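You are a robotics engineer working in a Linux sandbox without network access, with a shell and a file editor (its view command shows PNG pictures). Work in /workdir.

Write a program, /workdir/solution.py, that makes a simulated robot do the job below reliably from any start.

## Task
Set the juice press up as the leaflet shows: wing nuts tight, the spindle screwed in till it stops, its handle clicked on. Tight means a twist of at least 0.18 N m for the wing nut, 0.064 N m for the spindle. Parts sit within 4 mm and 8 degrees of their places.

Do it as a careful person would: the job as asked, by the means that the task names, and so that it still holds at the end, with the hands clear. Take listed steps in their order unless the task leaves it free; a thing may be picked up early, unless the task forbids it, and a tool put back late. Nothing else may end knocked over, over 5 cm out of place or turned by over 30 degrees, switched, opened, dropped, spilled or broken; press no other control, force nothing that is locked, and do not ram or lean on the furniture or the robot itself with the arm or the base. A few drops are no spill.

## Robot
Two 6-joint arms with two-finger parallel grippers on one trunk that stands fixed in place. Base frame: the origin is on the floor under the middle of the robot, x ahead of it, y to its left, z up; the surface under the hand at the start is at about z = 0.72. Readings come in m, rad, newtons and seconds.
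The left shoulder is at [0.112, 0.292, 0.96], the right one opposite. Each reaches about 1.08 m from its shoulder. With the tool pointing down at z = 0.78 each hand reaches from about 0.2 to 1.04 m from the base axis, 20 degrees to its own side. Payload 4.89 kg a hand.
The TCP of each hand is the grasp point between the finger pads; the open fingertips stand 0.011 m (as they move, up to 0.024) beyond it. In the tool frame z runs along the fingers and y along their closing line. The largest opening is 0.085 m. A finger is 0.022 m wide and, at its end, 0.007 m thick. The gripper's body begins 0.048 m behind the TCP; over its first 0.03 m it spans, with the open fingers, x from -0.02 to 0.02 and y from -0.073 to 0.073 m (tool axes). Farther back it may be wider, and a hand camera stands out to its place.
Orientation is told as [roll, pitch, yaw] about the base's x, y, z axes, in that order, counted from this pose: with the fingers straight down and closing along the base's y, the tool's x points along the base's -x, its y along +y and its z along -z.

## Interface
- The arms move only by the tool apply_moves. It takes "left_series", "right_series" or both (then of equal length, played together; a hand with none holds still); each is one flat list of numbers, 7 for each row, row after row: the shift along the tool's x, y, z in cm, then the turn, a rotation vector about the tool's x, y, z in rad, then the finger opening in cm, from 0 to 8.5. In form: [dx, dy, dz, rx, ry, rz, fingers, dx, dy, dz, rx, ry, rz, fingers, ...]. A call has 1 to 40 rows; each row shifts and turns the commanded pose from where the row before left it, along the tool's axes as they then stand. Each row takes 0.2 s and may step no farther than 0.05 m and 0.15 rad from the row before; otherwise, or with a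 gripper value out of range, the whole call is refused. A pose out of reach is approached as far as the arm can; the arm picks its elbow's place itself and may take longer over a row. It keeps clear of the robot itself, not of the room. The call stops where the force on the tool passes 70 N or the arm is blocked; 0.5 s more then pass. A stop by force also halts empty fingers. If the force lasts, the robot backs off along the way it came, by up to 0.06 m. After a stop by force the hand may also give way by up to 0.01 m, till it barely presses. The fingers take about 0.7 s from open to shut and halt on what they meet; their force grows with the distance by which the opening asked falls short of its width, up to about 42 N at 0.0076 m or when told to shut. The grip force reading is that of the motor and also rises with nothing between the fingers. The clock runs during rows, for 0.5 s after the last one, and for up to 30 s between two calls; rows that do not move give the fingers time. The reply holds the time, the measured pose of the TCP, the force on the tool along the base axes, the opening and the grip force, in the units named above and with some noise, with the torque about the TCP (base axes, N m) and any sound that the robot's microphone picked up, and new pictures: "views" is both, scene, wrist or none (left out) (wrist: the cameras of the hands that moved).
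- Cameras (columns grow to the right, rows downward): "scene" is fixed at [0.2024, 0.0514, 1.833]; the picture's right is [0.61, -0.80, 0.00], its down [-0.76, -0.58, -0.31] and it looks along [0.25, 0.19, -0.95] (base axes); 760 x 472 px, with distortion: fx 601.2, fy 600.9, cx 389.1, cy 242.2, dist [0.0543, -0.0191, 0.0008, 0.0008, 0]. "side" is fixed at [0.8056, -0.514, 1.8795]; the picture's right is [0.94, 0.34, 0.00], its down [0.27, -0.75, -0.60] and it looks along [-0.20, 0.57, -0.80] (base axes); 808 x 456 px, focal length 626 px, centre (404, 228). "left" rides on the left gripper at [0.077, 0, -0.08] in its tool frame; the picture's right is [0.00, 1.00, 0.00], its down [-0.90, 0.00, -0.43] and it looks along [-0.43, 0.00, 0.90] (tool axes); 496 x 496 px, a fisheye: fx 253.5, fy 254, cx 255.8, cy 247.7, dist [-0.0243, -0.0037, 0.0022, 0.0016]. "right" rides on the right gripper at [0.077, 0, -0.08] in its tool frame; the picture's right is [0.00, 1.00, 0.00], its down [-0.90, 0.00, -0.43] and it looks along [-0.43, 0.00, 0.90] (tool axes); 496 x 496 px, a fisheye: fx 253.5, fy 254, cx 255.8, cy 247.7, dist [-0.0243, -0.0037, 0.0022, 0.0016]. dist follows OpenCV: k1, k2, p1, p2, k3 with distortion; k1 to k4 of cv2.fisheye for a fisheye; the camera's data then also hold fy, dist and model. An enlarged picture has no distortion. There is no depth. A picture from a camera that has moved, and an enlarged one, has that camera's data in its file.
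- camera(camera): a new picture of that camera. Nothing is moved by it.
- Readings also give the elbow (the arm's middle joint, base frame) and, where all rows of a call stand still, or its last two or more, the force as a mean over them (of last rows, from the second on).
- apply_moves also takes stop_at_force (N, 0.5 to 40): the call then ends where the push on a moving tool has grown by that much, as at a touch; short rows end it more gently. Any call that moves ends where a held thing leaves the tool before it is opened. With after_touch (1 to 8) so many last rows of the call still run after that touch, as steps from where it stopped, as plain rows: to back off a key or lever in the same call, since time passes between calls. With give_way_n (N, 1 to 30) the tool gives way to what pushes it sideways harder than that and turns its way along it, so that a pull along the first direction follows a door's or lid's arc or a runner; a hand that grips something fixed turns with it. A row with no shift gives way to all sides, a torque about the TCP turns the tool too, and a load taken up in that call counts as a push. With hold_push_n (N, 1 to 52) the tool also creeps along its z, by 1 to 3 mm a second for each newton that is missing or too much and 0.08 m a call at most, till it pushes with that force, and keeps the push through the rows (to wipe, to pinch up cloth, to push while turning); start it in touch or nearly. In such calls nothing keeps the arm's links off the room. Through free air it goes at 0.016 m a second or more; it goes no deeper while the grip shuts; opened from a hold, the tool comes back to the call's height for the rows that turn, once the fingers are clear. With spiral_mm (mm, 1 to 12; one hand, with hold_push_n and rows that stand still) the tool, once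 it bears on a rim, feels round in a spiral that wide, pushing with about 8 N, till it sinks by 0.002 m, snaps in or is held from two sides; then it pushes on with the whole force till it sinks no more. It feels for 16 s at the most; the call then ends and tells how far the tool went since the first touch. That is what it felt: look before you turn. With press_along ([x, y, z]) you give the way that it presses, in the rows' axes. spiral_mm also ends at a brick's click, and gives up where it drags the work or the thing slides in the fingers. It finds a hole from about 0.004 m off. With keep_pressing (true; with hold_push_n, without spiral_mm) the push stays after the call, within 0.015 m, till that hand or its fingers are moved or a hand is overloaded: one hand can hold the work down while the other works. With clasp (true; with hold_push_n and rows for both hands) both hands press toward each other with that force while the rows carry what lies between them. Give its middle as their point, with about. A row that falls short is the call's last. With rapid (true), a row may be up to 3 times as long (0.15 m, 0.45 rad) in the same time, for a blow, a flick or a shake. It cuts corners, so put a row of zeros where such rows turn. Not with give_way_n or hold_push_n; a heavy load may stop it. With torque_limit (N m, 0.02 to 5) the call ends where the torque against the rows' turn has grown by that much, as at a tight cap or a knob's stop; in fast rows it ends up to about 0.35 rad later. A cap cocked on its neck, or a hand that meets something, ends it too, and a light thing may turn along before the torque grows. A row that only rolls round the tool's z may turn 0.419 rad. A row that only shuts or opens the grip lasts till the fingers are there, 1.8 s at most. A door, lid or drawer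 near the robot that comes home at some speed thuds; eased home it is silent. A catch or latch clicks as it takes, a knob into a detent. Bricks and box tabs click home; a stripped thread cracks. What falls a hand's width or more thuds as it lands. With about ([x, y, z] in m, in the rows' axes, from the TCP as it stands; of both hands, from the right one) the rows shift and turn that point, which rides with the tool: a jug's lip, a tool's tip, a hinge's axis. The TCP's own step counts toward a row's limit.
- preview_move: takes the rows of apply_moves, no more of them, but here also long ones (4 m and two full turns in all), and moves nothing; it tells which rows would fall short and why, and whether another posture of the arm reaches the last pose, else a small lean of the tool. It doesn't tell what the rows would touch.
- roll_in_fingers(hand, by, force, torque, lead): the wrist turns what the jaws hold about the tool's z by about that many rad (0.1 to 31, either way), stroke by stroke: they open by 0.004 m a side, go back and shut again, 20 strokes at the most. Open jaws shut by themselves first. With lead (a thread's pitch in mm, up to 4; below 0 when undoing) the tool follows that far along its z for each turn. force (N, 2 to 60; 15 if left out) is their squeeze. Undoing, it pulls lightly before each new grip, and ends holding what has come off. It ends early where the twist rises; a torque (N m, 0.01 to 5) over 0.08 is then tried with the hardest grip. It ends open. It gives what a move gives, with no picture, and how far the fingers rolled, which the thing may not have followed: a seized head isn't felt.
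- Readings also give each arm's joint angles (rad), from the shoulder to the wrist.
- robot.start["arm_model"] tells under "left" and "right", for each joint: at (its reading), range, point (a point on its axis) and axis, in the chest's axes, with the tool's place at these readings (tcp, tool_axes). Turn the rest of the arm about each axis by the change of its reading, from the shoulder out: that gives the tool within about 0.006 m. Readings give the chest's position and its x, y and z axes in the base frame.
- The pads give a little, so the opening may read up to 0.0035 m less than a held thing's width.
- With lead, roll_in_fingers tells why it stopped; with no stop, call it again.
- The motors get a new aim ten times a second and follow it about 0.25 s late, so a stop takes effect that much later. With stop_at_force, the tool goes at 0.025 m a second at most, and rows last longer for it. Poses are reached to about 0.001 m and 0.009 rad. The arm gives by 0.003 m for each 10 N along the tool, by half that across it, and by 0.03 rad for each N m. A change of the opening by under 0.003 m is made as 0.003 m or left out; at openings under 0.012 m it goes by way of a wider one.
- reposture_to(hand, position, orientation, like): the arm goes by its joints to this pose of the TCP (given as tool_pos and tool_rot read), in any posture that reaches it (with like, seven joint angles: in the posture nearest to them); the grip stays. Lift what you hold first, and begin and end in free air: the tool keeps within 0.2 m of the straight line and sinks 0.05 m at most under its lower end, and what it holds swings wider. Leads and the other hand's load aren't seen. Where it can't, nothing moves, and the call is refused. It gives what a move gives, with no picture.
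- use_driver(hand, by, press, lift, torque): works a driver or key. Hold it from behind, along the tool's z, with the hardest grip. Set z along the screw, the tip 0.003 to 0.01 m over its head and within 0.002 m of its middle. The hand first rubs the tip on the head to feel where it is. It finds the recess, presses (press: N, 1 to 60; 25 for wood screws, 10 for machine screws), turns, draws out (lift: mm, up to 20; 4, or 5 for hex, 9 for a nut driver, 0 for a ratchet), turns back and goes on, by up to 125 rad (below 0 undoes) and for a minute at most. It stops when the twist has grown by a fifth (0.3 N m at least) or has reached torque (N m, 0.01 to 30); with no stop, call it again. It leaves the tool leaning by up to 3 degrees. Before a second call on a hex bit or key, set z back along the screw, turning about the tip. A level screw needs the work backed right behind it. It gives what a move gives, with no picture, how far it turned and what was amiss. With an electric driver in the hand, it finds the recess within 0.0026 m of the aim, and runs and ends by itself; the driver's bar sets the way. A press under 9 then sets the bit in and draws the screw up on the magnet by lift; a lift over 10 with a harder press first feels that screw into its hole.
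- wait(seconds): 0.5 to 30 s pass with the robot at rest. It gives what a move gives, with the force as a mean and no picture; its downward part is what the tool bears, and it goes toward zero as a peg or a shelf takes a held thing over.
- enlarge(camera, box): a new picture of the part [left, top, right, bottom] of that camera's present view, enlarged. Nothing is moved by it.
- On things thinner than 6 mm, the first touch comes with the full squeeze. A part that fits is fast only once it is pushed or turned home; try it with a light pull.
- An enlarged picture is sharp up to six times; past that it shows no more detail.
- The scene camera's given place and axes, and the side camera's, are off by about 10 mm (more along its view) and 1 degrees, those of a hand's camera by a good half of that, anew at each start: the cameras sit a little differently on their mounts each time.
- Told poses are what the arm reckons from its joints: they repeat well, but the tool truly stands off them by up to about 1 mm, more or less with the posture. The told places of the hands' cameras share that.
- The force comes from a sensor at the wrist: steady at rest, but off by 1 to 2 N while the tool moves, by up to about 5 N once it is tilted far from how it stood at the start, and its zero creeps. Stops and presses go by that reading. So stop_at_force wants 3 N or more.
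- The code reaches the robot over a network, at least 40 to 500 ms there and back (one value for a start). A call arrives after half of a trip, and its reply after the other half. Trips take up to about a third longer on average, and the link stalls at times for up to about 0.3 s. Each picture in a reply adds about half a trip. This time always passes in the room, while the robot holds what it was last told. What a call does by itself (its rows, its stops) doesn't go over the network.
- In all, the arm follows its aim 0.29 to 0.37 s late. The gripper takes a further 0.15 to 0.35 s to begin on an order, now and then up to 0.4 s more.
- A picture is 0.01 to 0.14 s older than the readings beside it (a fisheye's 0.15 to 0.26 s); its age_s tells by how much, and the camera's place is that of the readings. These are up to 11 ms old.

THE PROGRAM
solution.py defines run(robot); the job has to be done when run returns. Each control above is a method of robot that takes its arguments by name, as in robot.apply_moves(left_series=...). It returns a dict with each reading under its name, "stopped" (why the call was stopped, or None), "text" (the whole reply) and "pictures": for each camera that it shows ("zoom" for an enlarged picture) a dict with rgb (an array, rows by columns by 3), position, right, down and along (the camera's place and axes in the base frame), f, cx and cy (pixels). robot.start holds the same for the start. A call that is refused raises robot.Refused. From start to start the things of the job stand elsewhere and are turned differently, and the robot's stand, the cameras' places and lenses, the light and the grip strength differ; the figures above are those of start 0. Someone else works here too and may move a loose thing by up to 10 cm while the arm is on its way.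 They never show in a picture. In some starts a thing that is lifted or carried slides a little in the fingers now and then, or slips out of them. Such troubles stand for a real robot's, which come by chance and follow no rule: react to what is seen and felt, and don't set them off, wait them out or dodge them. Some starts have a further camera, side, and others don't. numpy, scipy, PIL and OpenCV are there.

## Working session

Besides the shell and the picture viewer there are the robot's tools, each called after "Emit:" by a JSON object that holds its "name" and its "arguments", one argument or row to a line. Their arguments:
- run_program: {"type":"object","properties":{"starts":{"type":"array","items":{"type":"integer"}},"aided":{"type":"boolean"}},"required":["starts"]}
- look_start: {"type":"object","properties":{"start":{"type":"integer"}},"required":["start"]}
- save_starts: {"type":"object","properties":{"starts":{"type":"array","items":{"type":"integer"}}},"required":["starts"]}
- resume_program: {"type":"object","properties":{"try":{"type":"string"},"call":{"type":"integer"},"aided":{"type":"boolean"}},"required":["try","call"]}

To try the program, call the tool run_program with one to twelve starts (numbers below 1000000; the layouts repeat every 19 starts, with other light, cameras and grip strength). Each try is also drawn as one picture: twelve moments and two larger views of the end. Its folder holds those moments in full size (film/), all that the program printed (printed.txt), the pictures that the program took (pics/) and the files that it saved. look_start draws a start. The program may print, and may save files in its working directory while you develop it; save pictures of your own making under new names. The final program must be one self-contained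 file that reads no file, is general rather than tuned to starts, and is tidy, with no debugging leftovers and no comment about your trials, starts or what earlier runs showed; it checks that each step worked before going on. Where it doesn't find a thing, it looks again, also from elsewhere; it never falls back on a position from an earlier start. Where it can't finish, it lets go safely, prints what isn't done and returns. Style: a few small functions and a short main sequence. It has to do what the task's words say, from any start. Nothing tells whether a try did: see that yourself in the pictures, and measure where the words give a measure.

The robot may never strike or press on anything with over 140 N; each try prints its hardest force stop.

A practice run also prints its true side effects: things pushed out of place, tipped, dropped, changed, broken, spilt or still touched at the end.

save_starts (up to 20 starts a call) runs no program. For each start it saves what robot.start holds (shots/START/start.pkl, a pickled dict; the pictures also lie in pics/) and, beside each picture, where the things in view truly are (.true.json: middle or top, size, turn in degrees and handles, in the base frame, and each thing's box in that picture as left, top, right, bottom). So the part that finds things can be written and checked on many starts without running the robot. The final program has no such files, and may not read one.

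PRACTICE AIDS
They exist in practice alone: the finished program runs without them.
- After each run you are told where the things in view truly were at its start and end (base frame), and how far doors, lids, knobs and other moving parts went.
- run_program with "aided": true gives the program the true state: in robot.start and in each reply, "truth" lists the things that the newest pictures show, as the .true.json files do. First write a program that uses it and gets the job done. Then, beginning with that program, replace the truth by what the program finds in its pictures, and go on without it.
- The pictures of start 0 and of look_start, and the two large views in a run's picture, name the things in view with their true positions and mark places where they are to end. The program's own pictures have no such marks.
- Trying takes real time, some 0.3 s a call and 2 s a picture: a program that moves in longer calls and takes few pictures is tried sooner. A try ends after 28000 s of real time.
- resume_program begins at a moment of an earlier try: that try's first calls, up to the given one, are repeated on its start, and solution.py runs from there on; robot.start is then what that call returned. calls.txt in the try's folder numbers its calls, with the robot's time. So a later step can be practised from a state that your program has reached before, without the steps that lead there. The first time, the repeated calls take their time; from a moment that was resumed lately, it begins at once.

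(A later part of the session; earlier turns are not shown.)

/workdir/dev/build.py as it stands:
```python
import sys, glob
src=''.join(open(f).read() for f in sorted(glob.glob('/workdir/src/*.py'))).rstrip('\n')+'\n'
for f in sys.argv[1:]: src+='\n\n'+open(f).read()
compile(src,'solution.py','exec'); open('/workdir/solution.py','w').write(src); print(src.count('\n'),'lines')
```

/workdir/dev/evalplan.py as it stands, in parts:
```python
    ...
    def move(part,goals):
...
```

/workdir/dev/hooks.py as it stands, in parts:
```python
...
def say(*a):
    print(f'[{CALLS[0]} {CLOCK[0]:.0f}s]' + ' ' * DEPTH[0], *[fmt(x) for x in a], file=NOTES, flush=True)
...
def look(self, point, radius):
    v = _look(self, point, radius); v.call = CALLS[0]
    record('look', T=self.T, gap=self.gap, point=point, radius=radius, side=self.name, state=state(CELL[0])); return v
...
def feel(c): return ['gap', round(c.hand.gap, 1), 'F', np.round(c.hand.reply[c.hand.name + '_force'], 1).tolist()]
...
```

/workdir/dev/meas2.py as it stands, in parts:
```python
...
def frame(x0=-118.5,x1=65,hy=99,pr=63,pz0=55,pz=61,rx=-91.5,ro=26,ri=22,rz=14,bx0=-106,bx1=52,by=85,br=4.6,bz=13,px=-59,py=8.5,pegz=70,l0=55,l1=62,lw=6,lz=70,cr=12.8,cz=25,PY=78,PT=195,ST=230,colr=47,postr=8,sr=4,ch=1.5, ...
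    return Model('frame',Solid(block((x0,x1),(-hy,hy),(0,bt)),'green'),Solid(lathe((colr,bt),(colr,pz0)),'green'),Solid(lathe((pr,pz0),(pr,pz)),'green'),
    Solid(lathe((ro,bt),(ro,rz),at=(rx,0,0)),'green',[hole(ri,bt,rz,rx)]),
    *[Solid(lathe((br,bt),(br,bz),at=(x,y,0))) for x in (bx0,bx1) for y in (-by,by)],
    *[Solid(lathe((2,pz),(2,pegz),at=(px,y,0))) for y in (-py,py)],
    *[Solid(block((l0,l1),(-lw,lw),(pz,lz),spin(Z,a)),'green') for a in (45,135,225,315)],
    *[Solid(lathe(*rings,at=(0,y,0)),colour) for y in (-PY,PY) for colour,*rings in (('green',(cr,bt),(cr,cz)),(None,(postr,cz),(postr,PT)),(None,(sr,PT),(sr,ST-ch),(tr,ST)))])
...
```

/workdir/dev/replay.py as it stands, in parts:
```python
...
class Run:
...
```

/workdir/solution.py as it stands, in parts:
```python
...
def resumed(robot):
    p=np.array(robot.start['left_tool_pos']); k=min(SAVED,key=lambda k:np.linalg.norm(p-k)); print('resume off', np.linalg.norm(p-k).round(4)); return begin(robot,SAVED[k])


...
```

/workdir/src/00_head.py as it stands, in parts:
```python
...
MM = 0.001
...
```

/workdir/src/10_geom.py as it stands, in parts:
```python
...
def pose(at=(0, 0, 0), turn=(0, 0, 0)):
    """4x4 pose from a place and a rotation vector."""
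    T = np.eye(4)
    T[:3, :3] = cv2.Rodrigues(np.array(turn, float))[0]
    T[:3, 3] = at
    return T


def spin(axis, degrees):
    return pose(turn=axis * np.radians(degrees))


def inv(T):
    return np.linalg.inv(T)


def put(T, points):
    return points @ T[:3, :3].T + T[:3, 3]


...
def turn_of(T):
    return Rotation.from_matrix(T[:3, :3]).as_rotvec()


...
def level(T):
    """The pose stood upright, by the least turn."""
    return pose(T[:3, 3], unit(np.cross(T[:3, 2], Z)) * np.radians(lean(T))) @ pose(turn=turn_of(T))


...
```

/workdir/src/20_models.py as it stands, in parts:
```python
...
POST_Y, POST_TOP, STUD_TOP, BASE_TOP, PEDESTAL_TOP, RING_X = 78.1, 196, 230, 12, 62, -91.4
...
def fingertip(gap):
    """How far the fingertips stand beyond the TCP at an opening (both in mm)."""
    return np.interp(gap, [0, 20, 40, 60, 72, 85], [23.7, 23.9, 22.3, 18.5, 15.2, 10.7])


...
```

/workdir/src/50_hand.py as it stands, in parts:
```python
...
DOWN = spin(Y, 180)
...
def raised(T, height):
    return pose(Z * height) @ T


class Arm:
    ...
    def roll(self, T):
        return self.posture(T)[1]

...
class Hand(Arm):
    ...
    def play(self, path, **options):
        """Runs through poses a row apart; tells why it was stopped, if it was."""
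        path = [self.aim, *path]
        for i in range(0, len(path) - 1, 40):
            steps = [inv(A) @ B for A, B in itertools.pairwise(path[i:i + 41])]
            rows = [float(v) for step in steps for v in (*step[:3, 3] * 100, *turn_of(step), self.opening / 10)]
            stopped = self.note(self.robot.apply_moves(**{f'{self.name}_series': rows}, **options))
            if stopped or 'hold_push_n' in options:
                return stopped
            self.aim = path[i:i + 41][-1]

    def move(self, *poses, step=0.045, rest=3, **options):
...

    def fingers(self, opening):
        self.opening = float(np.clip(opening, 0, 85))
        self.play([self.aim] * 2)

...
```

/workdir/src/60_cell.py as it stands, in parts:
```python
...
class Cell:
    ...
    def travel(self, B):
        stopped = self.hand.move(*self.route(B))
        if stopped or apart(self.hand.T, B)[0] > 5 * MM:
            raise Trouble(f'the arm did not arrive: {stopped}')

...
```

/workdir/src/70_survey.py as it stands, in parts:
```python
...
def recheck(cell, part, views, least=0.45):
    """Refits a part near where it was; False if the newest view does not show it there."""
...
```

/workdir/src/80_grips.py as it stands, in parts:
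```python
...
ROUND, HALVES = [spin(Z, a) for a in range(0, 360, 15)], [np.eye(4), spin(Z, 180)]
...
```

```bash
cd /workdir && cat src/85_handle.py src/90_steps.py; cat dev/hooks.py dev/resume.py dev/n.sh
```

```text
# ---------------------------------------------------------------- picking up and setting down

def check_hold(cell, point, radius):
    """Pictures a spot and refits the held part in that picture; returns the view."""
    hand, part = cell.hand, cell.held
    view, others = hand.look(point, radius), cell.things()[1:]
    T, score = fit(part.model, hand.T @ part.hold, [view], freedom(1, 0.3, 2, 2), narrowing(1.5), others)
    if score < 0.55:
        T, score = best([(T, score + 0.1), refit(part.model, hand.T @ part.hold, [view], others)])
    if score < 0.35 or hand.gap < 1.5 or part.model.distance(T, put(hand.T, np.array([0.012 * Z]))) > 0.02:
        cell.held, part.T = None, raised(hand.T @ part.hold, cell.table - (hand.T @ part.hold)[2, 3])
        raise Trouble(f'the {part.model.name} is not in the hand')
    part.T, part.hold = T, inv(hand.T) @ T
    return view


def approach(cell, part, goals, views):
    """Brings the open hand over a part, as seen from there; returns the grip, or None if there is none."""
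    hand = cell.hand
    for _ in range(4):
        grip = plan(cell, part, goals)
        if not grip:
            return None
        if apart(hand.T, backed(part.T @ grip.T, HOVER))[0] > 3 * MM or abs(hand.gap - grip.opening) > 2:
            hand.opening = grip.opening
            cell.travel(backed(part.T @ grip.T, HOVER))
        planned, views = part.T, [*views[-2:], hand.look(part.middle, part.model.radius + 0.012)]
        if not recheck(cell, part, views):
            views = search(cell, part)
        elif (apart(planned, part.T)[0] < 4 * MM and apart(planned, part.T)[1] < 0.12
              and tightness(part.T @ grip.T, cell, part, grip.width, grip.opening) < np.inf):
            return grip
    raise Trouble(f'the {part.model.name} could not be approached')


def close_on(cell, part, grip):
    """Goes down from hovering, and shuts the fingers on a part."""
    hand, T = cell.hand, part.T @ grip.T
    hand.move(backed(T, HOVER), rest=0)
    hand.move(T, step=3.5 * MM, stop_at_force=6)
    if apart(hand.T, T)[0] > 2.5 * MM:
        raise Trouble(f'the fingers met something beside the {part.model.name}')
    view = hand.look(part.middle, part.model.radius + 0.012)
    if fit(part.model, part.T, [view], freedom(0.7, 0.5, 1, 2), narrowing(1.2, 0.7), cell.things(part)[1:])[1] < 0.35:
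        raise Trouble(f'the {part.model.name} is no longer there')
    hand.fingers(grip.width - 10)
    if not max(grip.width - 5, 1.5) < hand.gap < grip.width + 4:
        raise Trouble(f'the fingers missed the {part.model.name}')
    cell.held, part.hold = part, inv(hand.T) @ part.T


def pick(cell, part, goals, views):
    """Picks a part up so that it can be set down at one of the goals; False if there is no way to."""
    grip = approach(cell, part, goals, views)
    if grip:
        close_on(cell, part, grip)
        if cell.hand.move(raised(cell.hand.aim, LIFT), step=4 * MM, stop_at_force=20):
            raise Trouble(f'the {part.model.name} did not come free')
        check_hold(cell, put(cell.hand.T @ part.hold, part.model.middle), part.model.radius + 0.012)
    return bool(grip)


def carry(cell, goals, height, support=None):
    """Takes the held part to a height over the best goal; returns that goal as seen from there."""
    hand, part = cell.hand, cell.held
    for _ in range(3):
        held = Grip(inv(part.hold), hand.gap + 1, None, 0)
        goal = best_goal(cell, part, held, [(cost, raised(T, 2 * MM)) for cost, T in goals], np.inf, {})[1]
        if goal is None:
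            raise Trouble(f'there is no room to set the {part.model.name} down')
        goal = raised(goal, -2 * MM)
        cell.travel(raised(goal, height) @ held.T)
        view = check_hold(cell, put(raised(goal, height / 2), part.model.middle), part.model.radius + height / 2 + 0.02)
        if apart(part.hold, inv(held.T))[0] < 3 * MM and apart(part.hold, inv(held.T))[1] < 0.07:
            break
    if support:
        others = [*cell.things(support)[1:], (part.model, part.T)]
        T, score = fit(support.model, support.T, [view], freedom(1, 0.1, 0, 0), narrowing(1.5), others)
        if score > 0.3:
            goal = T @ inv(support.T) @ goal
    return goal


def lower(cell, goal, entry):
    """Lowers the held part to a goal, feeling for the way in if it lands on a rim."""
    hand, part = cell.hand, cell.held

    def short():
        return (hand.T @ part.hold - goal)[2, 3]

    if not hand.move(raised(goal, entry + 6 * MM) @ inv(part.hold), step=5 * MM, stop_at_force=8):
        hand.move(raised(goal, -0.5 * MM) @ inv(part.hold), step=2.5 * MM, stop_at_force=8)
    if 2 * MM < short() < entry + 3 * MM:
        hand.play([hand.aim] * 3, hold_push_n=8, spiral_mm=4, press_along=(-hand.T[2, :3]).tolist())
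        hand.move(raised(hand.T, -short()), step=2.5 * MM, stop_at_force=8)
    if short() > 2 * MM:
        raise Trouble(f'the {part.model.name} did not go down into its place')


def release(cell):
    """Opens the fingers and lifts the hand off the part."""
    hand, part = cell.hand, cell.held
    part.T, cell.held = hand.T @ part.hold, None
    hand.fingers(hand.gap + LET_GO + 2)
    if hand.move(backed(hand.aim, HOVER), step=5 * MM, stop_at_force=8):
        raise Trouble(f'the hand did not come clear of the {part.model.name}')


def put_down(cell, places):
    lower(cell, carry(cell, places, 0.02), 0)
    release(cell)


def back_off(cell):
    """Lifts the hand after a mishap; it keeps what it still holds."""
    hand, part = cell.hand, cell.held
    if not part:
        hand.fingers(max(hand.opening, hand.gap + LET_GO))
    hand.move(backed(hand.aim, 0.04), step=5 * MM, stop_at_force=15)
    if part:
        check_hold(cell, put(hand.T @ part.hold, part.model.middle), part.model.radius + 0.02)


# ---------------------------------------------------------------- the steps of the leaflet

def put_aside(cell, part):
    """Moves a part to a free place on the table with either hand; False if neither can."""
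    for hand, rest in itertools.product((cell.left, cell.right), part.model.rests[::-1]):
        working, cell.hand = cell.hand, hand
        places = free_places(cell, part, rest)
        possible, cell.hand = places and plan(cell, part, places), working
        if possible:
            work_with(cell, hand)
            if pick(cell, part, places, find(cell, part)):
                put_down(cell, places)
                return True
    return False


def make_way(cell, part):
    """Moves a part, or else what hems it in, to where it can be picked up."""
    others = [p for p in cell.parts[2:] if p is not part and not p.seated and p.T is not None and p.model is not SPINDLE]
    near = sorted((min(gaps(p.model, p.T, [(part.model, raised(part.T, 5 * MM))]))
                   + np.linalg.norm(p.middle - part.middle) - p.model.radius, i) for i, p in enumerate(others))
    if not any(put_aside(cell, p) for p in [part, *[others[i] for gap, i in near if gap < 0.12]]):
        raise Trouble(f'the {part.model.name} cannot be reached')


Step = collections.namedtuple('Step', 'model on at turns entry finish', defaults=[None])


def place_of(cell, step):
    """The part on which a step's part sits, and the pose in which it belongs there."""
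    x, y, z = np.array(step.at) * MM
    support = next(part for part in cell.parts if part.model is step.on)
    return support, pose((*put(support.T, np.array([x, y, 0]))[:2], cell.table + z), turn_of(cell.frame.T))


def bring(cell, part, step):
    """Picks a step's part up and lowers it to its place."""
    support, place = place_of(cell, step)
    goals = [(0, place @ turn) for turn in step.turns]
    for _ in range(5):
        work_with(cell, cell.left)
        if pick(cell, part, goals, find(cell, part)):
            return lower(cell, carry(cell, goals, (step.entry + 14) * MM, support), step.entry * MM)
        make_way(cell, part)
    raise Trouble(f'the {part.model.name} cannot be brought to its place')


STEPS = [Step(BEAKER, FRAME, (RING_X, 0, BASE_TOP), ROUND, 4),
         Step(PAN, FRAME, (0, 0, PEDESTAL_TOP), ROUND[:1], 9),
         Step(DISC, PAN, (0, 0, 66), ROUND, 20),
         Step(BASKET, PAN, (0, 0, 71.3), ROUND, 15),
         Step(PLATE, BASKET, (0, 0, 129.6), ROUND, 16),
         Step(BEAM, FRAME, (0, 0, POST_TOP), ACROSS, 34),
         *[Step(WASHER, FRAME, (0, y, 214), ROUND, 16) for y in (POST_Y, -POST_Y)],
         *[Step(NUT, FRAME, (0, y, 227), ROUND, 3) for y in (POST_Y, -POST_Y)],
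         Step(SPINDLE, BEAM, (0, 0, 218), ROUND, 4),
         Step(HANDLE, SPINDLE, (0, 0, 255), ACROSS, 14)]
# ======== dev hooks
import pickle, time, traceback
TRUTH = {}; NOTES = open('notes.txt', 'w'); CALLS = [0]; CLOCK = [0]; DEPTH = [0]; CELL = []
def fmt(x):
    if isinstance(x, np.ndarray) and x.shape == (4, 4):
        L = inv(CELL[0].frame.T) @ x if CELL and CELL[0].frame.T is not None else x
        return f"<{L[0,3]*1e3:.1f},{L[1,3]*1e3:.1f},{L[2,3]*1e3:.1f} l{lean(L):.1f} y{np.degrees(np.arctan2(L[1,0],L[0,0])):.0f}>"
    if isinstance(x, Part): return x.model.name
    if isinstance(x, Grip): return f'Grip(w{x.width} c{x.cost:.1f} tilt{lean(x.T@DOWN):.0f})'
    return np.round(x, 3).tolist() if isinstance(x, (np.ndarray, float)) else x
def say(*a):
    print(f'[{CALLS[0]} {CLOCK[0]:.0f}s]' + ' ' * DEPTH[0], *[fmt(x) for x in a], file=NOTES, flush=True)
class Logged:
    def __init__(s, robot):
        s._r = robot; s.start = robot.start; s.Refused = robot.Refused
        s.keep('start', {}, robot.start)
    def keep(s, name, k, r):
        CLOCK[0] = r.get('time_s', CLOCK[0])
        for t in r.get('truth') or []: TRUTH[(t['name'], tuple(np.round(t.get('middle', t.get('centre', (0, 0, 0)))[:2], 2)))] = t
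        d = dict(r); d['pictures'] = {c: dict(p, rgb=cv2.imencode('.png', p['rgb'], [cv2.IMWRITE_PNG_COMPRESSION, 1])[1]) for c, p in (r.get('pictures') or {}).items()}
        with open('log.pkl', 'ab') as f: pickle.dump((CALLS[0], name, k, d), f)
        h = 'right' if 'right_series' in k else 'left'
        sound = [l for l in r.get('text', '').splitlines() if 'sound' in l.lower() or 'heard' in l.lower()]
        if name not in ('start', 'camera', 'enlarge') and (r.get('stopped') or sound or 'hold_push_n' in k or name != 'apply_moves'):
            say('  !', name, {a: b for a, b in k.items() if 'series' not in a and a != 'press_along'}, r.get('stopped'), sound, 'F', r[h + '_force'], 'M', r[h + '_ft_torque'])
    def __getattr__(s, name):
        def call(**k):
            r = getattr(s._r, name)(**k); CALLS[0] += 1; s.keep(name, k, r); return r
        return call
def record(tag, **k):
    with open('rec.pkl', 'ab') as f: pickle.dump((CALLS[0], tag, k), f)
def state(cell):
    return dict(parts=[(p.T, p.hold, p.seated) for p in cell.parts], held=cell.parts.index(cell.held) if cell.held else None, hand=cell.hand.name,
                hands={h.name: (h.lens.error, h.lens.table, h.mount, h.opening, {k: v for k, v in h.picture.items() if k != 'rgb'}) for h in (cell.left, cell.right)})
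_look = Hand.look
def look(self, point, radius):
    v = _look(self, point, radius); v.call = CALLS[0]
    record('look', T=self.T, gap=self.gap, point=point, radius=radius, side=self.name, state=state(CELL[0])); return v
Hand.look = look
LASTFIT = [None]
_fit = fit
def fit(*a, **k):
    LASTFIT[0] = _fit(*a, **k); return LASTFIT[0]
def spy(name, show):
    f = globals()[name]
    def g(*a, **k):
        DEPTH[0] += 1; t0 = time.process_time()
        try: r = f(*a, **k)
        except Trouble as e:
            if not getattr(e, 'told', 0): say(name, 'TROUBLE', e); e.told = 1
            raise
        finally: DEPTH[0] -= 1
        dt = time.process_time() - t0
        say(name, *show(r, *a), *([f'cpu {dt:.0f}s'] if dt > 8 else [])); record(name, state=state(CELL[0]))
        return r
    globals()[name] = g
def feel(c): return ['gap', round(c.hand.gap, 1), 'F', np.round(c.hand.reply[c.hand.name + '_force'], 1).tolist()]
spy('calibrate', lambda r, c, *a: [c.hand.name, r[:3, 3], float(LASTFIT[0][1]), c.hand.lens.error[:3, 3] * 1e3])
spy('survey', lambda r, c: ['missing', [p.model.name for p in c.parts if p.T is None]])
spy('search', lambda r, c, p: [p, p.T])
spy('find', lambda r, c, p: [p, p.T, float(LASTFIT[0][1])])
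spy('approach', lambda r, c, p, *a: [r, p.T, float(LASTFIT[0][1]), 'lean', round(lean(c.hand.T @ DOWN))])
spy('close_on', lambda r, c, p, g: [*feel(c), 'off', ((c.hand.T - p.T @ g.T)[:3, 3] * 1e3).round(1)])
_check = check_hold
def check_hold(cell, *a):
    p = cell.held; h0 = p.hold; v = _check(cell, *a); d = inv(h0) @ p.hold
    say('hold', p.T, 'moved', ((put(p.hold, p.model.middle) - put(h0, p.model.middle)) * 1e3).round(1), np.degrees(h0[:3, :3] @ turn_of(d)).round(1), float(LASTFIT[0][1]), *feel(cell)); return v
spy('carry', lambda r, c, *a: [r, float(LASTFIT[0][1]), 'lean', round(lean(c.hand.T @ DOWN))])
spy('lower', lambda r, c, *a: [c.hand.T @ c.held.hold, *feel(c)])
spy('release', lambda r, c: feel(c))
spy('put_aside', lambda r, c, p: [r, p, p.T])
def begin(robot, saved=None):
    robot = Logged(robot)
    if saved:
        st = pickle.loads(bytes.fromhex(saved)); robot.start = dict(robot.start)
        robot.start['pictures'] = {n: dict(h[4], rgb=np.full((496, 496, 3), 128, np.uint8)) for n, h in st['hands'].items()}
    cell = Cell(robot); CELL.append(cell)
    if saved:
        for p, s in zip(cell.parts, st['parts']): p.T, p.hold, p.seated = s
        for h in (cell.left, cell.right): h.lens.error, h.lens.table, h.mount, h.opening, _ = st['hands'][h.name]
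        cell.held = None if st['held'] is None else cell.parts[st['held']]; cell.hand = getattr(cell, st['hand'])
    return cell
# usage: resume.py exp.py RUN:CALL [RUN:CALL ...] ; embeds the states
import sys,subprocess
args=sys.argv[1:]
exec(open('/workdir/dev/replay.py').read())
out={}
for a in args[1:]:
    r,c=a.split(':'); R=Run(r); c=int(c); st=R.state(c,True); t=R.log[c][2]
    assert 'time_s' in t, 'pick a move call'
    out[tuple(t['left_tool_pos'])]=pickle.dumps(st,protocol=4).hex()
open('/tmp/saved.py','w').write(f"SAVED={out!r}\ndef resumed(robot):\n    p=np.array(robot.start['left_tool_pos']); k=min(SAVED,key=lambda k:np.linalg.norm(p-k)); print('resume off', np.linalg.norm(p-k).round(4)); return begin(robot,SAVED[k])\n")
subprocess.run(['python','dev/build.py','dev/hooks.py','/tmp/saved.py',args[0]],cwd='/workdir')
#!/bin/bash
# usage: n.sh run [from-pattern] [lines]
sed -n "/${2:-.}/,\$p" /workdir/runs/$1/notes.txt | grep -v '^ \|^Trace\|^$' | sed -E "s/stopped in row ([0-9]+) \((left|right) hand\): /row \1: /; s/the force on the tool changed by as much as was asked/FORCE/; s/; the commanded pose [a-z' ,]*//; s/apply_moves //; s/'//g; s/, /,/g" | cut -c1-${W:-190} | head -${3:-200}
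```

View /workdir/runs/010_start0/after.png

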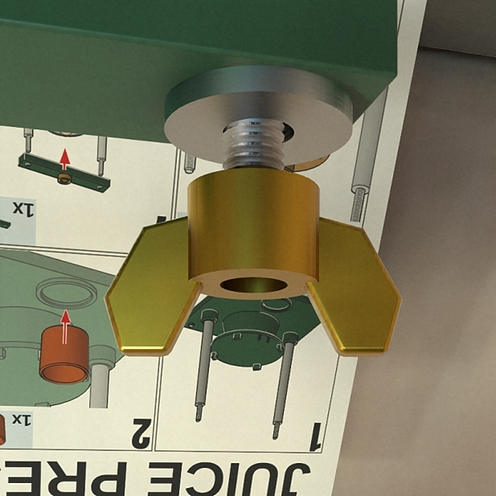

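```bash
cd /workdir; tail -8 runs/010_start0/calls.txt | cut -c1-160
```

```text
189 460.4 s apply_moves
190 462.2 s apply_moves
191 464.0 s apply_moves
192 465.8 s apply_moves
193 466.1 s enlarge
194 468.9 s apply_moves
195 472.9 s apply_moves
196 473.1 s enlarge
```

```bash
cd /workdir && export OMP_NUM_THREADS=1 OPENBLAS_NUM_THREADS=1 && cat > dev/exp6.py <<'EOF'
def snap(cell, tag, point, r):
    v = cell.hand.look(point, r); cv2.imwrite(f'{tag}.png', v.rgb[..., ::-1]); return v
def tq(cell): return np.round(cell.hand.reply['left_ft_torque'], 3).tolist()
def run(robot):
    cell = resumed(robot)
    try:
        hand = cell.hand
        part = cell.parts[10]
        part.T = pose((*put(cell.frame.T, np.array([0, POST_Y * MM, 0]))[:2], part.T[2, 3]), turn_of(level(part.T)))
        G = pose((0, 0, 14 * MM)) @ spin(Z, 90) @ DOWN @ pose((0, 0, (6.5 - fingertip(37.6)) * MM))
        T = min((part.T @ h @ G for h in HALVES), key=lambda T: abs(hand.roll(T) + np.pi / 2))
        say('roll', hand.roll(T), T)
        hand.opening = 50
        cell.travel(raised(T, 0.03))
        say('seen', recheck(cell, part, [snap(cell, 'over', part.middle, 0.03)], 0.3), part.T)
        hand.move(T, step=3.5 * MM, stop_at_force=6)
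        for k in range(16):
            A = hand.aim
            hand.fingers(28)
            say('shut', hand.T, *feel(cell), tq(cell))
            n = 16
            stopped = hand.play([A @ pose(turn=Z * np.pi * (i + 1) / n) for i in range(n)] + [A @ spin(Z, 180)] * 2, hold_push_n=4, torque_limit=0.12)
            say('turned', round(hand.roll(hand.T) - hand.roll(A), 2), hand.T, *feel(cell), tq(cell))
            if stopped:
                for i in range(12):
                    hand.play([hand.aim @ pose(turn=Z * 0.04)] * 3)
                    say(' more', round(hand.roll(hand.T) - hand.roll(A), 3), hand.T, *feel(cell), tq(cell))
                    if abs(tq(cell)[2]) > 0.45: break
                break
            z = hand.T[2, 3]
            hand.fingers(48)
            if k % 4 == 0: say('seen', recheck(cell, part, [snap(cell, f's{k}', part.middle, 0.03)], 0.3), part.T)
            B = raised(A, z - A[2, 3])
            hand.play([B @ pose(turn=Z * np.pi * (7 - i) / 8) for i in range(8)] + [B] * 2)
        hand.fingers(48)
        say('open', tq(cell))
        hand.move(raised(hand.aim, 0.04))
        say('seen', recheck(cell, part, [snap(cell, 'end', part.middle, 0.03)], 0.3), part.T)
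    except Exception:
        say(traceback.format_exc()); print('failed')
EOF
python - <<'EOF'
exec(open('/workdir/dev/replay.py').read())
R=Run('010_start0'); print(sorted(R.log)[-5:] if isinstance(R.log,dict) else len(R.log))
EOF
sed -n 1,60p dev/replay.py
```

```text
[29, 30, 31, 32, 33]
import sys,pickle,time,json,glob; sys.path.insert(0,'/workdir/dev')
from view import *
g=load(); globals().update({k:v for k,v in g.items() if not k.startswith('__')})
np.set_printoptions(precision=2,suppress=True,linewidth=200)
def stream(p):
    with open(p,'rb') as f:
        while True:
            try: yield pickle.load(f)
            except EOFError: return
class Run:
    def __init__(s,d):
        s.d=d=(glob.glob(f'/workdir/runs/{d}')+glob.glob(f'/workdir/runs/{d}*'))[0]; s.log={c:(n,k,r) for c,n,k,r in stream(d+'/log.pkl')}; s.rec=list(stream(d+'/rec.pkl'))
        s.start=dict(s.log[0][2]); s.start['pictures']={c:s.dec(p) for c,p in s.start['pictures'].items()}
        s.looks={c:k for c,t,k in s.rec if t=='look'}
        if 'state' in s.rec[-1][2] or any('state' in k for k in s.looks.values()):
            st=[k['state'] for c,t,k in s.rec if 'state' in k][-1]; s.F=st['parts'][0][0]; s.lenses={}
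            for n,h in st['hands'].items():
                s.start['pictures'].setdefault(n,dict(h[4],rgb=np.full((496,496,3),128,np.uint8)))
                s.lenses[n]=L=Lens(s.start['pictures'][n]); L.error,L.table=h[:2]
            s.lens=s.lenses['left']; return
        s.lens=Lens(s.start['pictures']['left']); s.lenses={'left':s.lens}
        for c,t,k in s.rec:
            if t=='survey': s.F=k['F']; s.lens.error=k['error']
            if t=='truth': s.truth=k['truth']
    def dec(s,p): return dict(p,rgb=cv2.imdecode(p['rgb'],1))
    def view(s,c):
        k=s.looks[c]; p=s.dec(list(s.log[c][2]['pictures'].values())[0]); v=View(p,s.lenses[k.get('side','left')],[(jaws(round(k['gap'])),k['T'])]); v.call=c; v.tool=k['T']; return v
    def survey(s):
        e=[c for c,t,k in s.rec if t=='survey'][0]; return [s.view(c) for c in s.looks if c<=e][1:]
    def get(s,tag): return [(c,k) for c,t,k in s.rec if t==tag]
    def state(s,c,after=False):
        r=[k['state'] for cc,t,k in s.rec if cc<=c and 'state' in k and (after or cc<c or t=='look' or c not in s.looks)]; return r[-1]
    def cell(s,c,after=False):
        class Rb: start=s.start
        cell=Cell(Rb); st=s.state(c,after)
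        for p,x in zip(cell.parts,st['parts']): p.T,p.hold,p.seated=x
        for h in (cell.left,cell.right):
            h.lens=s.lenses[h.name]; h.mount,h.opening=st['hands'][h.name][2:4]
            h.note([r for cc,(n,k,r) in s.log.items() if cc<=c and 'left_tool_pos' in r][-1])
        cell.held=None if st['held'] is None else cell.parts[st['held']]; cell.hand=getattr(cell,st['hand']); return cell
    def fmt(s,x):
        if x is None: return 'None'
        L=inv(s.F)@x; return f"<{L[0,3]*1e3:.1f},{L[1,3]*1e3:.1f},{L[2,3]*1e3:.1f} l{lean(L):.1f} y{np.degrees(np.arctan2(L[1,0],L[0,0])):.0f}>"
```

```bash
cd /workdir && export OMP_NUM_THREADS=1 OPENBLAS_NUM_THREADS=1 && python - <<'EOF'
s=open('dev/resume.py').read()
s=s.replace("R=Run(r); c=int(c);","R=Run(r); c=int(c); last=int([l for l in open(R.d+'/calls.txt') if l[0].isdigit()][-1].split()[0]); print(r,'local',c,'global',c+last-max(R.log));")
s=s.replace("# usage: resume.py exp.py RUN:CALL","# usage (CALL is the local number in notes.txt): resume.py exp.py RUN:CALL")
open('dev/resume.py','w').write(s)
EOF
python dev/resume.py dev/exp6.py 010_start0:32
```

```text
1422 lines
010_start0 local 32 global 195
```

Emit:
{"name": "resume_program", "arguments": {
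  "try": "010_start0",
  "call": 195
}}

```text
start 0: the program ran to its end; ended at 527 s after 20 calls; force stops 0; side effects: none; picture: runs/011_start0/film.png
truly, at the start (base frame, m): juice beaker middle [0.422, 0.456, 0.741], turned -54.0 degrees; juice pan middle [0.624, 0.44, 0.732], turned 19.0 degrees; drain disc middle [0.379, 0.183, 0.725], turned -52.0 degrees; press basket middle [0.324, 0.316, 0.757], turned 106.0 degrees; pressing plate middle [0.552, 0.585, 0.736], turned -8.0 degrees; cross beam middle [0.69, 0.022, 0.751], turned -90.0 degrees; washer middle [0.445, 0.082, 0.738], turned -90.0 degrees; washer middle [0.445, 0.017, 0.738], turned -90.0 degrees; wing nut middle [0.68, 0.162, 0.728], turned 125.0 degrees; wing nut middle [0.563, -0.079, 0.736], turned 1.0 degrees; spindle middle [0.535, -0.043, 0.784], turned -90.0 degrees; press handle middle [0.678, 0.264, 0.729], turned 69.0 degrees; mill seal middle [0.61, -0.14, 0.76], turned -13.0 degrees; cone sieve middle [0.52, -0.164, 0.76], turned 89.0 degrees; parts board middle [0.568, 0.022, 0.74], turned -90.0 degrees; brass collar middle [0.595, -0.195, 0.76], turned -124.0 degrees
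truly, at the end (base frame, m): juice beaker middle [0.483, 0.262, 0.753], turned -129.0 degrees; juice pan middle [0.562, 0.262, 0.794], turned -89.0 degrees; press basket middle [0.575, 0.262, 0.828], turned 92.0 degrees; pressing plate middle [0.574, 0.263, 0.865], turned -67.0 degrees; cross beam middle [0.576, 0.262, 0.928], turned 90.0 degrees; washer middle [0.574, 0.184, 0.932], turned -180.0 degrees; washer middle [0.574, 0.341, 0.932], turned 14.0 degrees; wing nut middle [0.575, 0.34, 0.949], turned 107.0 degrees; wing nut middle [0.563, -0.079, 0.736], turned 1.0 degrees; spindle middle [0.535, -0.043, 0.784], turned -90.0 degrees; press handle middle [0.678, 0.264, 0.729], turned 69.0 degrees; leaflet middle [0.834, 0.252, 0.853], turned -90.0 degrees; parts board middle [0.568, 0.022, 0.74], turned -90.0 degrees
resume off 0.0006
failed
```

```bash
cd /workdir && cat runs/011_start0/notes.txt | cut -c1-250 | tail -50
```

```text
[0 473s] roll -0.151 <0.0,78.1,251.6 l180.0 y-165>
[2 477s] seen True <0.1,77.8,221.9 l0.4 y105>
[4 482s] shut <0.3,77.5,252.0 l179.7 y-165> gap 38.1 F [1.3, -2.3, -0.1] [-0.03, 0.09, 0.01]
[5 487s]   ! apply_moves {'hold_push_n': 4, 'torque_limit': 0.12} None [] F [-2.1, -2.6, 4.2] M [0.03, 0.13, 0.03]
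[5 487s] turned 3.14 <-0.4,77.4,251.4 l180.0 y15> gap 38.1 F [-2.1, -2.6, 4.2] [0.03, 0.13, 0.03]
[7 489s] seen True <-0.3,77.9,221.0 l1.1 y104>
[9 495s] shut <1.0,77.6,250.3 l179.7 y-165> gap 37.6 F [2.3, -2.7, -0.5] [-0.23, -0.08, 0.0]
[10 500s]   ! apply_moves {'hold_push_n': 4, 'torque_limit': 0.12} None [] F [-5.2, -5.3, 5.1] M [0.15, 0.16, 0.03]
[10 500s] turned 3.14 <-0.6,77.3,249.7 l179.5 y15> gap 37.6 F [-5.2, -5.3, 5.1] [0.15, 0.16, 0.03]
[13 507s] shut <1.9,77.9,249.0 l179.8 y-165> gap 37.6 F [1.1, -3.9, -0.1] [0.06, 0.04, 0.01]
[14 512s]   ! apply_moves {'hold_push_n': 4, 'torque_limit': 0.12} None [] F [-9.6, -6.3, 3.9] M [0.01, 0.29, 0.02]
[14 512s] turned 3.14 <-1.5,77.2,248.3 l179.5 y15> gap 37.6 F [-9.6, -6.3, 3.9] [0.01, 0.29, 0.02]
[17 519s] shut <3.5,78.5,247.4 l179.5 y-165> gap 37.6 F [1.5, -6.3, -0.3] [0.0, 0.04, 0.05]
[18 524s]   ! apply_moves {'hold_push_n': 4, 'torque_limit': 0.12} None [] F [-17.7, -9.0, 2.5] M [-0.1, 0.34, 0.0]
[18 524s] turned 3.15 <-2.9,77.0,246.3 l179.4 y15> gap 38.1 F [-17.7, -9.0, 2.5] [-0.1, 0.34, 0.0]
[19 527s] Traceback (most recent call last):
  File "solution.py", line 1416, in run
    hand.play([B @ pose(turn=Z * np.pi * (7 - i) / 8) for i in range(8)] + [B] * 2)
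    ~~~~~~~~~^^^^^^^^^^^^^^^^^^^^^^^^^^^^^^^^^^^^^^^^^^^^^^^^^^^^^^^^^^^^^^^^^^^^^^
  File "solution.py", line 654, in play
    stopped = self.note(self.robot.apply_moves(**{f'{self.name}_series': rows}, **options))
                        ~~~~~~~~~~~~~~~~~~~~~~^^^^^^^^^^^^^^^^^^^^^^^^^^^^^^^^^^^^^^^^^^^^
  File "solution.py", line 1321, in call
    r = getattr(s._r, name)(**k); CALLS[0] += 1; s.keep(name, k, r); return r
           ~~~~~~~~~~~~^^
Refused: row 1 steps farther than a row can; nothing moved
```

```bash
cd /workdir && export OMP_NUM_THREADS=1 OPENBLAS_NUM_THREADS=1 && python - <<'EOF'
exec(open('/workdir/dev/replay.py').read())
R=Run('011_start0')
print(R.log[5][2]['text'][:1500]); print(R.log[5][2].keys())
print(R.start.keys())
print([ (j['range']) for j in Run('009_start0').start['arm_model']['left']['joints']] if 'joints' in Run('009_start0').start['arm_model']['left'] else Run('009_start0').start['arm_model']['left'])
import glob
for d in ['009_start0','009_start9','008_start0','008_start1']:
    R=Run(d)
    for c,(n,k,r) in R.log.items():
        if 'spiral_mm' in k: print(d,c,r['text'][:700].replace('\n',' | ')); break
EOF
```

```text
time_s: 486.9
left_tool_pos: [0.5741, 0.3397, 0.9725]
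left_tool_rot: [0.0, 0.0, -2.882]
left_force: [-2.1, -2.6, 4.2]
left_mean force: [-2.16, -2.38, 3.97]
left_ft_torque: [0.03, 0.13, 0.03]
left_finger_gap: 0.0381
left_finger_force: 34.7
left_joint angles: [-0.106, 0.115, 0.0, 1.897, 2.012, 1.571, -2.988]
left_elbow: [0.109, 0.4179, 1.3823]
right_tool_pos: [0.4, -0.4799, 1.2002]
right_tool_rot: [0.003, 0.004, 0.002]
right_force: [0.0, -0.1, -0.7]
right_mean force: [-0.34, -0.19, -0.64]
right_ft_torque: [0.0, -0.02, -0.01]
right_finger_gap: 0.0851
right_finger_force: 0.0
right_joint angles: [-0.572, -0.393, 0.0, 1.731, 1.335, 1.569, -0.574]
right_elbow: [-0.0732, -0.3262, 1.353]
left joints allow a turn about the tool's z of: [0.0, -5.934]
chest position: [-0.0003, -0.0002, 0.96]
chest axes: [[1.0, 0.0, 0.0002], [0.0, 1.0, 0.0001], [-0.0002, -0.0001, 1.0]]
dict_keys(['stopped', 'text', 'time_s', 'left_tool_pos', 'left_tool_rot', 'left_force', 'left_mean force', 'left_ft_torque', 'left_finger_gap', 'left_finger_force', 'left_joint angles', 'left_elbow', 'right_tool_pos', 'right_tool_rot', 'right_force', 'right_mean force', 'right_ft_torque', 'right_finger_gap', 'right_finger_force', 'right_joint angles', 'right_elbow', "left joints allow a turn about the tool's z of", 'chest position', 'chest axes', 'pictures'])
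dict_keys(['stopped', 'text', 'time_s', 'left_tool_pos', 'left_tool_rot', 'left_force', 'left_mean force', 'left_ft_torque', 'left_finger_gap', 'left_finger_force', 'left_joint angles', 'left_elbow', 'right_tool_pos', 'right_tool_rot', 'right_force', 'right_mean force', 'right_ft_torque', 'right_finger_gap', 'right_finger_force', 'right_joint angles', 'right_elbow', "left joints allow a turn about the tool's z of", 'chest position', 'chest axes', 'pictures', 'arm_model'])
{'at': [-0.38659, -0.36879, 0.0, 1.97449, 1.60675, 1.57149, -0.38642], 'range': [[-2.96706, 2.96706], [-1.65806, 1.95477], [0.0, 0.0], [0.03491, 2.86234], [-1.15192, 4.76475], [-2.96706, 2.96706], [-3.05433, 3.05433]], 'point': [[0.06, 0.42, 0.0], [0.112, 0.2922, 0.0], [0.112, 0.2922, 0.0], [-0.0793, 0.3557, 0.3964], [0.2836, 0.5034, 0.3828], [0.3314, 0.3858, 0.3828], [0.4242, 0.4236, 0.2829]], 'axis': [[0.0, 0.0, -1.0], [-0.377, 0.9262, 0.0], [0.0, 0.0, 0.0], [-0.377, 0.9262, 0.0], [0.377, -0.9262, 0.0], [0.9262, 0.377, 0.0012], [-0.0009, -0.0011, 1.0]], 'slides': [False, False, False, False, False, False, False], 'tcp': [0.4243, 0.4238, 0.1408], 'tool_axes': [[-1.0, -0.0001, -0.0009], [-0.0001, 1.0, 0.0011], [0.0009, 0.0011, -1.0]]}
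008_start0 90 time_s: 247.9 | left_tool_pos: [0.5924, 0.3022, 0.8794] | left_tool_rot: [0.002, 0.218, -0.257] | left_force: [-2.0, -0.5, 4.0] | left_mean force: [-1.05, 0.58, 4.66] | left_ft_torque: [-0.02, 0.11, -0.06] | left_finger_gap: 0.004 | left_finger_force: 38.8 | left_joint angles: [-0.005, 0.384, 0.0, 1.777, 1.948, 1.628, -0.255] | left_elbow: [0.2189, 0.414, 1.354] | right_tool_pos: [0.4001, -0.4803, 1.2008] | right_tool_rot: [0.005, 0.0, 0.004] | right_force: [0.8, -1.3, -0.3] | right_mean force: [0.51, -1.15, -0.1] | right_ft_torque: [0.17, 0.07, -0.02] | right_finger_gap: 0.0851 | right_finger_force: 0.1 | right_joint angles: [-0.578, -0.393, 0.0, 1.731, 1.335, 1.567, -0.581] | right_elbow: [-0.0731, -0.3252, 1.3529] | left join
008_start1 90 time_s: 223.6 | left_tool_pos: [0.6523, 0.2797, 0.876] | left_tool_rot: [-0.011, 0.019, 0.773] | left_force: [-0.3, 1.0, -2.8] | left_mean force: [0.59, -0.67, 2.28] | left_ft_torque: [-0.09, 0.05, -0.02] | left_finger_gap: 0.0039 | left_finger_force: 41.9 | left_joint angles: [0.002, 0.426, 0.0, 1.766, 2.185, 1.55, 0.775] | left_elbow: [0.236, 0.413, 1.347] | right_tool_pos: [0.3997, -0.4799, 1.2] | right_tool_rot: [0.002, 0.004, -0.002] | right_force: [1.1, -0.1, -0.4] | right_mean force: [1.12, -0.11, -0.63] | right_ft_torque: [0.01, 0.16, 0.0] | right_finger_gap: 0.0851 | right_finger_force: 0.0 | right_joint angles: [-0.574, -0.393, 0.0, 1.733, 1.335, 1.571, -0.572] | right_elbow: [-0.073, -0.3259, 1.3531] | left joints all
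```

```bash
cd /workdir && export OMP_NUM_THREADS=1 OPENBLAS_NUM_THREADS=1 && python - <<'EOF'
s=open('src/50_hand.py').read()
s=s.replace("""            if stopped or 'hold_push_n' in options:
                return stopped
            self.aim = path[i:i + 41][-1]
""","""            if stopped or 'spiral_mm' in options:
                return stopped
            self.aim = path[i:i + 41][-1]
            if 'hold_push_n' in options:
                self.aim = raised(self.aim, (self.T - self.aim)[2, 3])
""")
s=s.replace("""    def fingers(self, opening):""","""    def twirl(self, angle, step, **options):
        \"\"\"Rolls the wrist by an angle, clockwise as the hand sees it.\"\"\"
        angles = np.linspace(0, angle, int(abs(angle) / step) + 2)[1:]
        return self.play([self.aim @ pose(turn=Z * a) for a in (*angles, angle, angle)], **options)

    def fingers(self, opening):""")
open('src/50_hand.py','w').write(s)
EOF
cat > dev/exp6.py <<'EOF'
def snap(cell, tag, point, r):
    v = cell.hand.look(point, r); cv2.imwrite(f'{tag}.png', v.rgb[..., ::-1]); return v
def tq(cell): return np.round(cell.hand.reply['left_ft_torque'], 3).tolist()
def run(robot):
    cell = resumed(robot)
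    try:
        hand = cell.hand
        part = cell.parts[10]
        part.T = pose((*put(cell.frame.T, np.array([0, POST_Y * MM, 0]))[:2], part.T[2, 3]), turn_of(level(part.T)))
        G = pose((0, 0, 14 * MM)) @ spin(Z, 90) @ DOWN @ pose((0, 0, (6.5 - fingertip(37.6)) * MM))
        def grip(): return min((T for T in (part.T @ h @ G for h in HALVES) if hand.roll(T) > -2.9), key=hand.roll)
        hand.opening = 50
        cell.travel(raised(grip(), 0.03))
        say('seen', recheck(cell, part, [snap(cell, 'over', part.middle, 0.03)], 0.3), part.T)
        part.T = level(part.T)
        for k in range(16):
            T = grip()
            if k: hand.twirl(hand.roll(T) - hand.roll(hand.aim), 0.4)
            hand.move(T, step=3.5 * MM, stop_at_force=6)
            hand.fingers(28)
            A = hand.T; hold = inv(A) @ part.T
            say('shut', hand.T, *feel(cell), tq(cell))
            stopped = hand.twirl(min(np.pi, 2.9 - hand.roll(A)), 0.2, hold_push_n=4, torque_limit=0.12)
            say('turned', round(hand.roll(hand.T) - hand.roll(A), 2), hand.T, *feel(cell), tq(cell))
            if stopped:
                for i in range(14):
                    hand.play([hand.aim @ pose(turn=Z * 0.03)] * 3)
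                    say(' more', round(hand.roll(hand.T) - hand.roll(A), 3), hand.T, *feel(cell), tq(cell))
                    if abs(tq(cell)[2]) > 0.6: break
                break
            part.T = raised(part.T @ pose(turn=-Z * (hand.roll(hand.T) - hand.roll(A))), (hand.T - A)[2, 3])
            hand.fingers(48)
            if k % 3 == 0: say('guess', part.T); say('seen', recheck(cell, part, [snap(cell, f's{k}', part.middle, 0.03)], 0.3), part.T); part.T = level(part.T)
        hand.fingers(48)
        say('open', tq(cell))
        hand.move(raised(hand.aim, 0.04))
        part.T = raised(part.T @ pose(turn=-Z * (hand.roll(hand.T) - hand.roll(A))), 0)
        say('seen', recheck(cell, part, [snap(cell, 'end', part.middle, 0.03)], 0.3), part.T)
    except Exception:
        say(traceback.format_exc()); print('failed')
EOF
python dev/resume.py dev/exp6.py 010_start0:32
```

```text
1429 lines
010_start0 local 32 global 195
```

Emit:
{"name": "resume_program", "arguments": {
  "try": "010_start0",
  "call": 195
}}

```text
start 0: the program ran to its end; ended at 680 s after 86 calls; force stops 0; side effects: none; picture: runs/012_start0/film.png
truly, at the start (base frame, m): juice beaker middle [0.422, 0.456, 0.741], turned -54.0 degrees; juice pan middle [0.624, 0.44, 0.732], turned 19.0 degrees; drain disc middle [0.379, 0.183, 0.725], turned -52.0 degrees; press basket middle [0.324, 0.316, 0.757], turned 106.0 degrees; pressing plate middle [0.552, 0.585, 0.736], turned -8.0 degrees; cross beam middle [0.69, 0.022, 0.751], turned -90.0 degrees; washer middle [0.445, 0.082, 0.738], turned -90.0 degrees; washer middle [0.445, 0.017, 0.738], turned -90.0 degrees; wing nut middle [0.68, 0.162, 0.728], turned 125.0 degrees; wing nut middle [0.563,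 -0.079, 0.736], turned 1.0 degrees; spindle middle [0.535, -0.043, 0.784], turned -90.0 degrees; press handle middle [0.678, 0.264, 0.729], turned 69.0 degrees; mill seal middle [0.61, -0.14, 0.76], turned -13.0 degrees; cone sieve middle [0.52, -0.164, 0.76], turned 89.0 degrees; parts board middle [0.568, 0.022, 0.74], turned -90.0 degrees; brass collar middle [0.595, -0.195, 0.76], turned -124.0 degrees
truly, at the end (base frame, m): juice beaker middle [0.483, 0.262, 0.753], turned -129.0 degrees; juice pan middle [0.562, 0.262, 0.794], turned -89.0 degrees; press basket middle [0.575, 0.262, 0.828], turned 92.0 degrees; pressing plate middle [0.574, 0.263, 0.865], turned -67.0 degrees; cross beam middle [0.576, 0.262, 0.928], turned 90.0 degrees; washer middle [0.574, 0.184, 0.932], turned -180.0 degrees; washer middle [0.574, 0.341, 0.932], turned 14.0 degrees; wing nut middle [0.575, 0.34, 0.944], turned 82.0 degrees; wing nut middle [0.563, -0.079, 0.736], turned 1.0 degrees; spindle middle [0.535, -0.043, 0.784], turned -90.0 degrees; press handle middle [0.678, 0.264, 0.729], turned 69.0 degrees; leaflet middle [0.834, 0.252, 0.853], turned -90.0 degrees; parts board middle [0.568, 0.022, 0.74], turned -90.0 degrees
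resume off 0.0006
```

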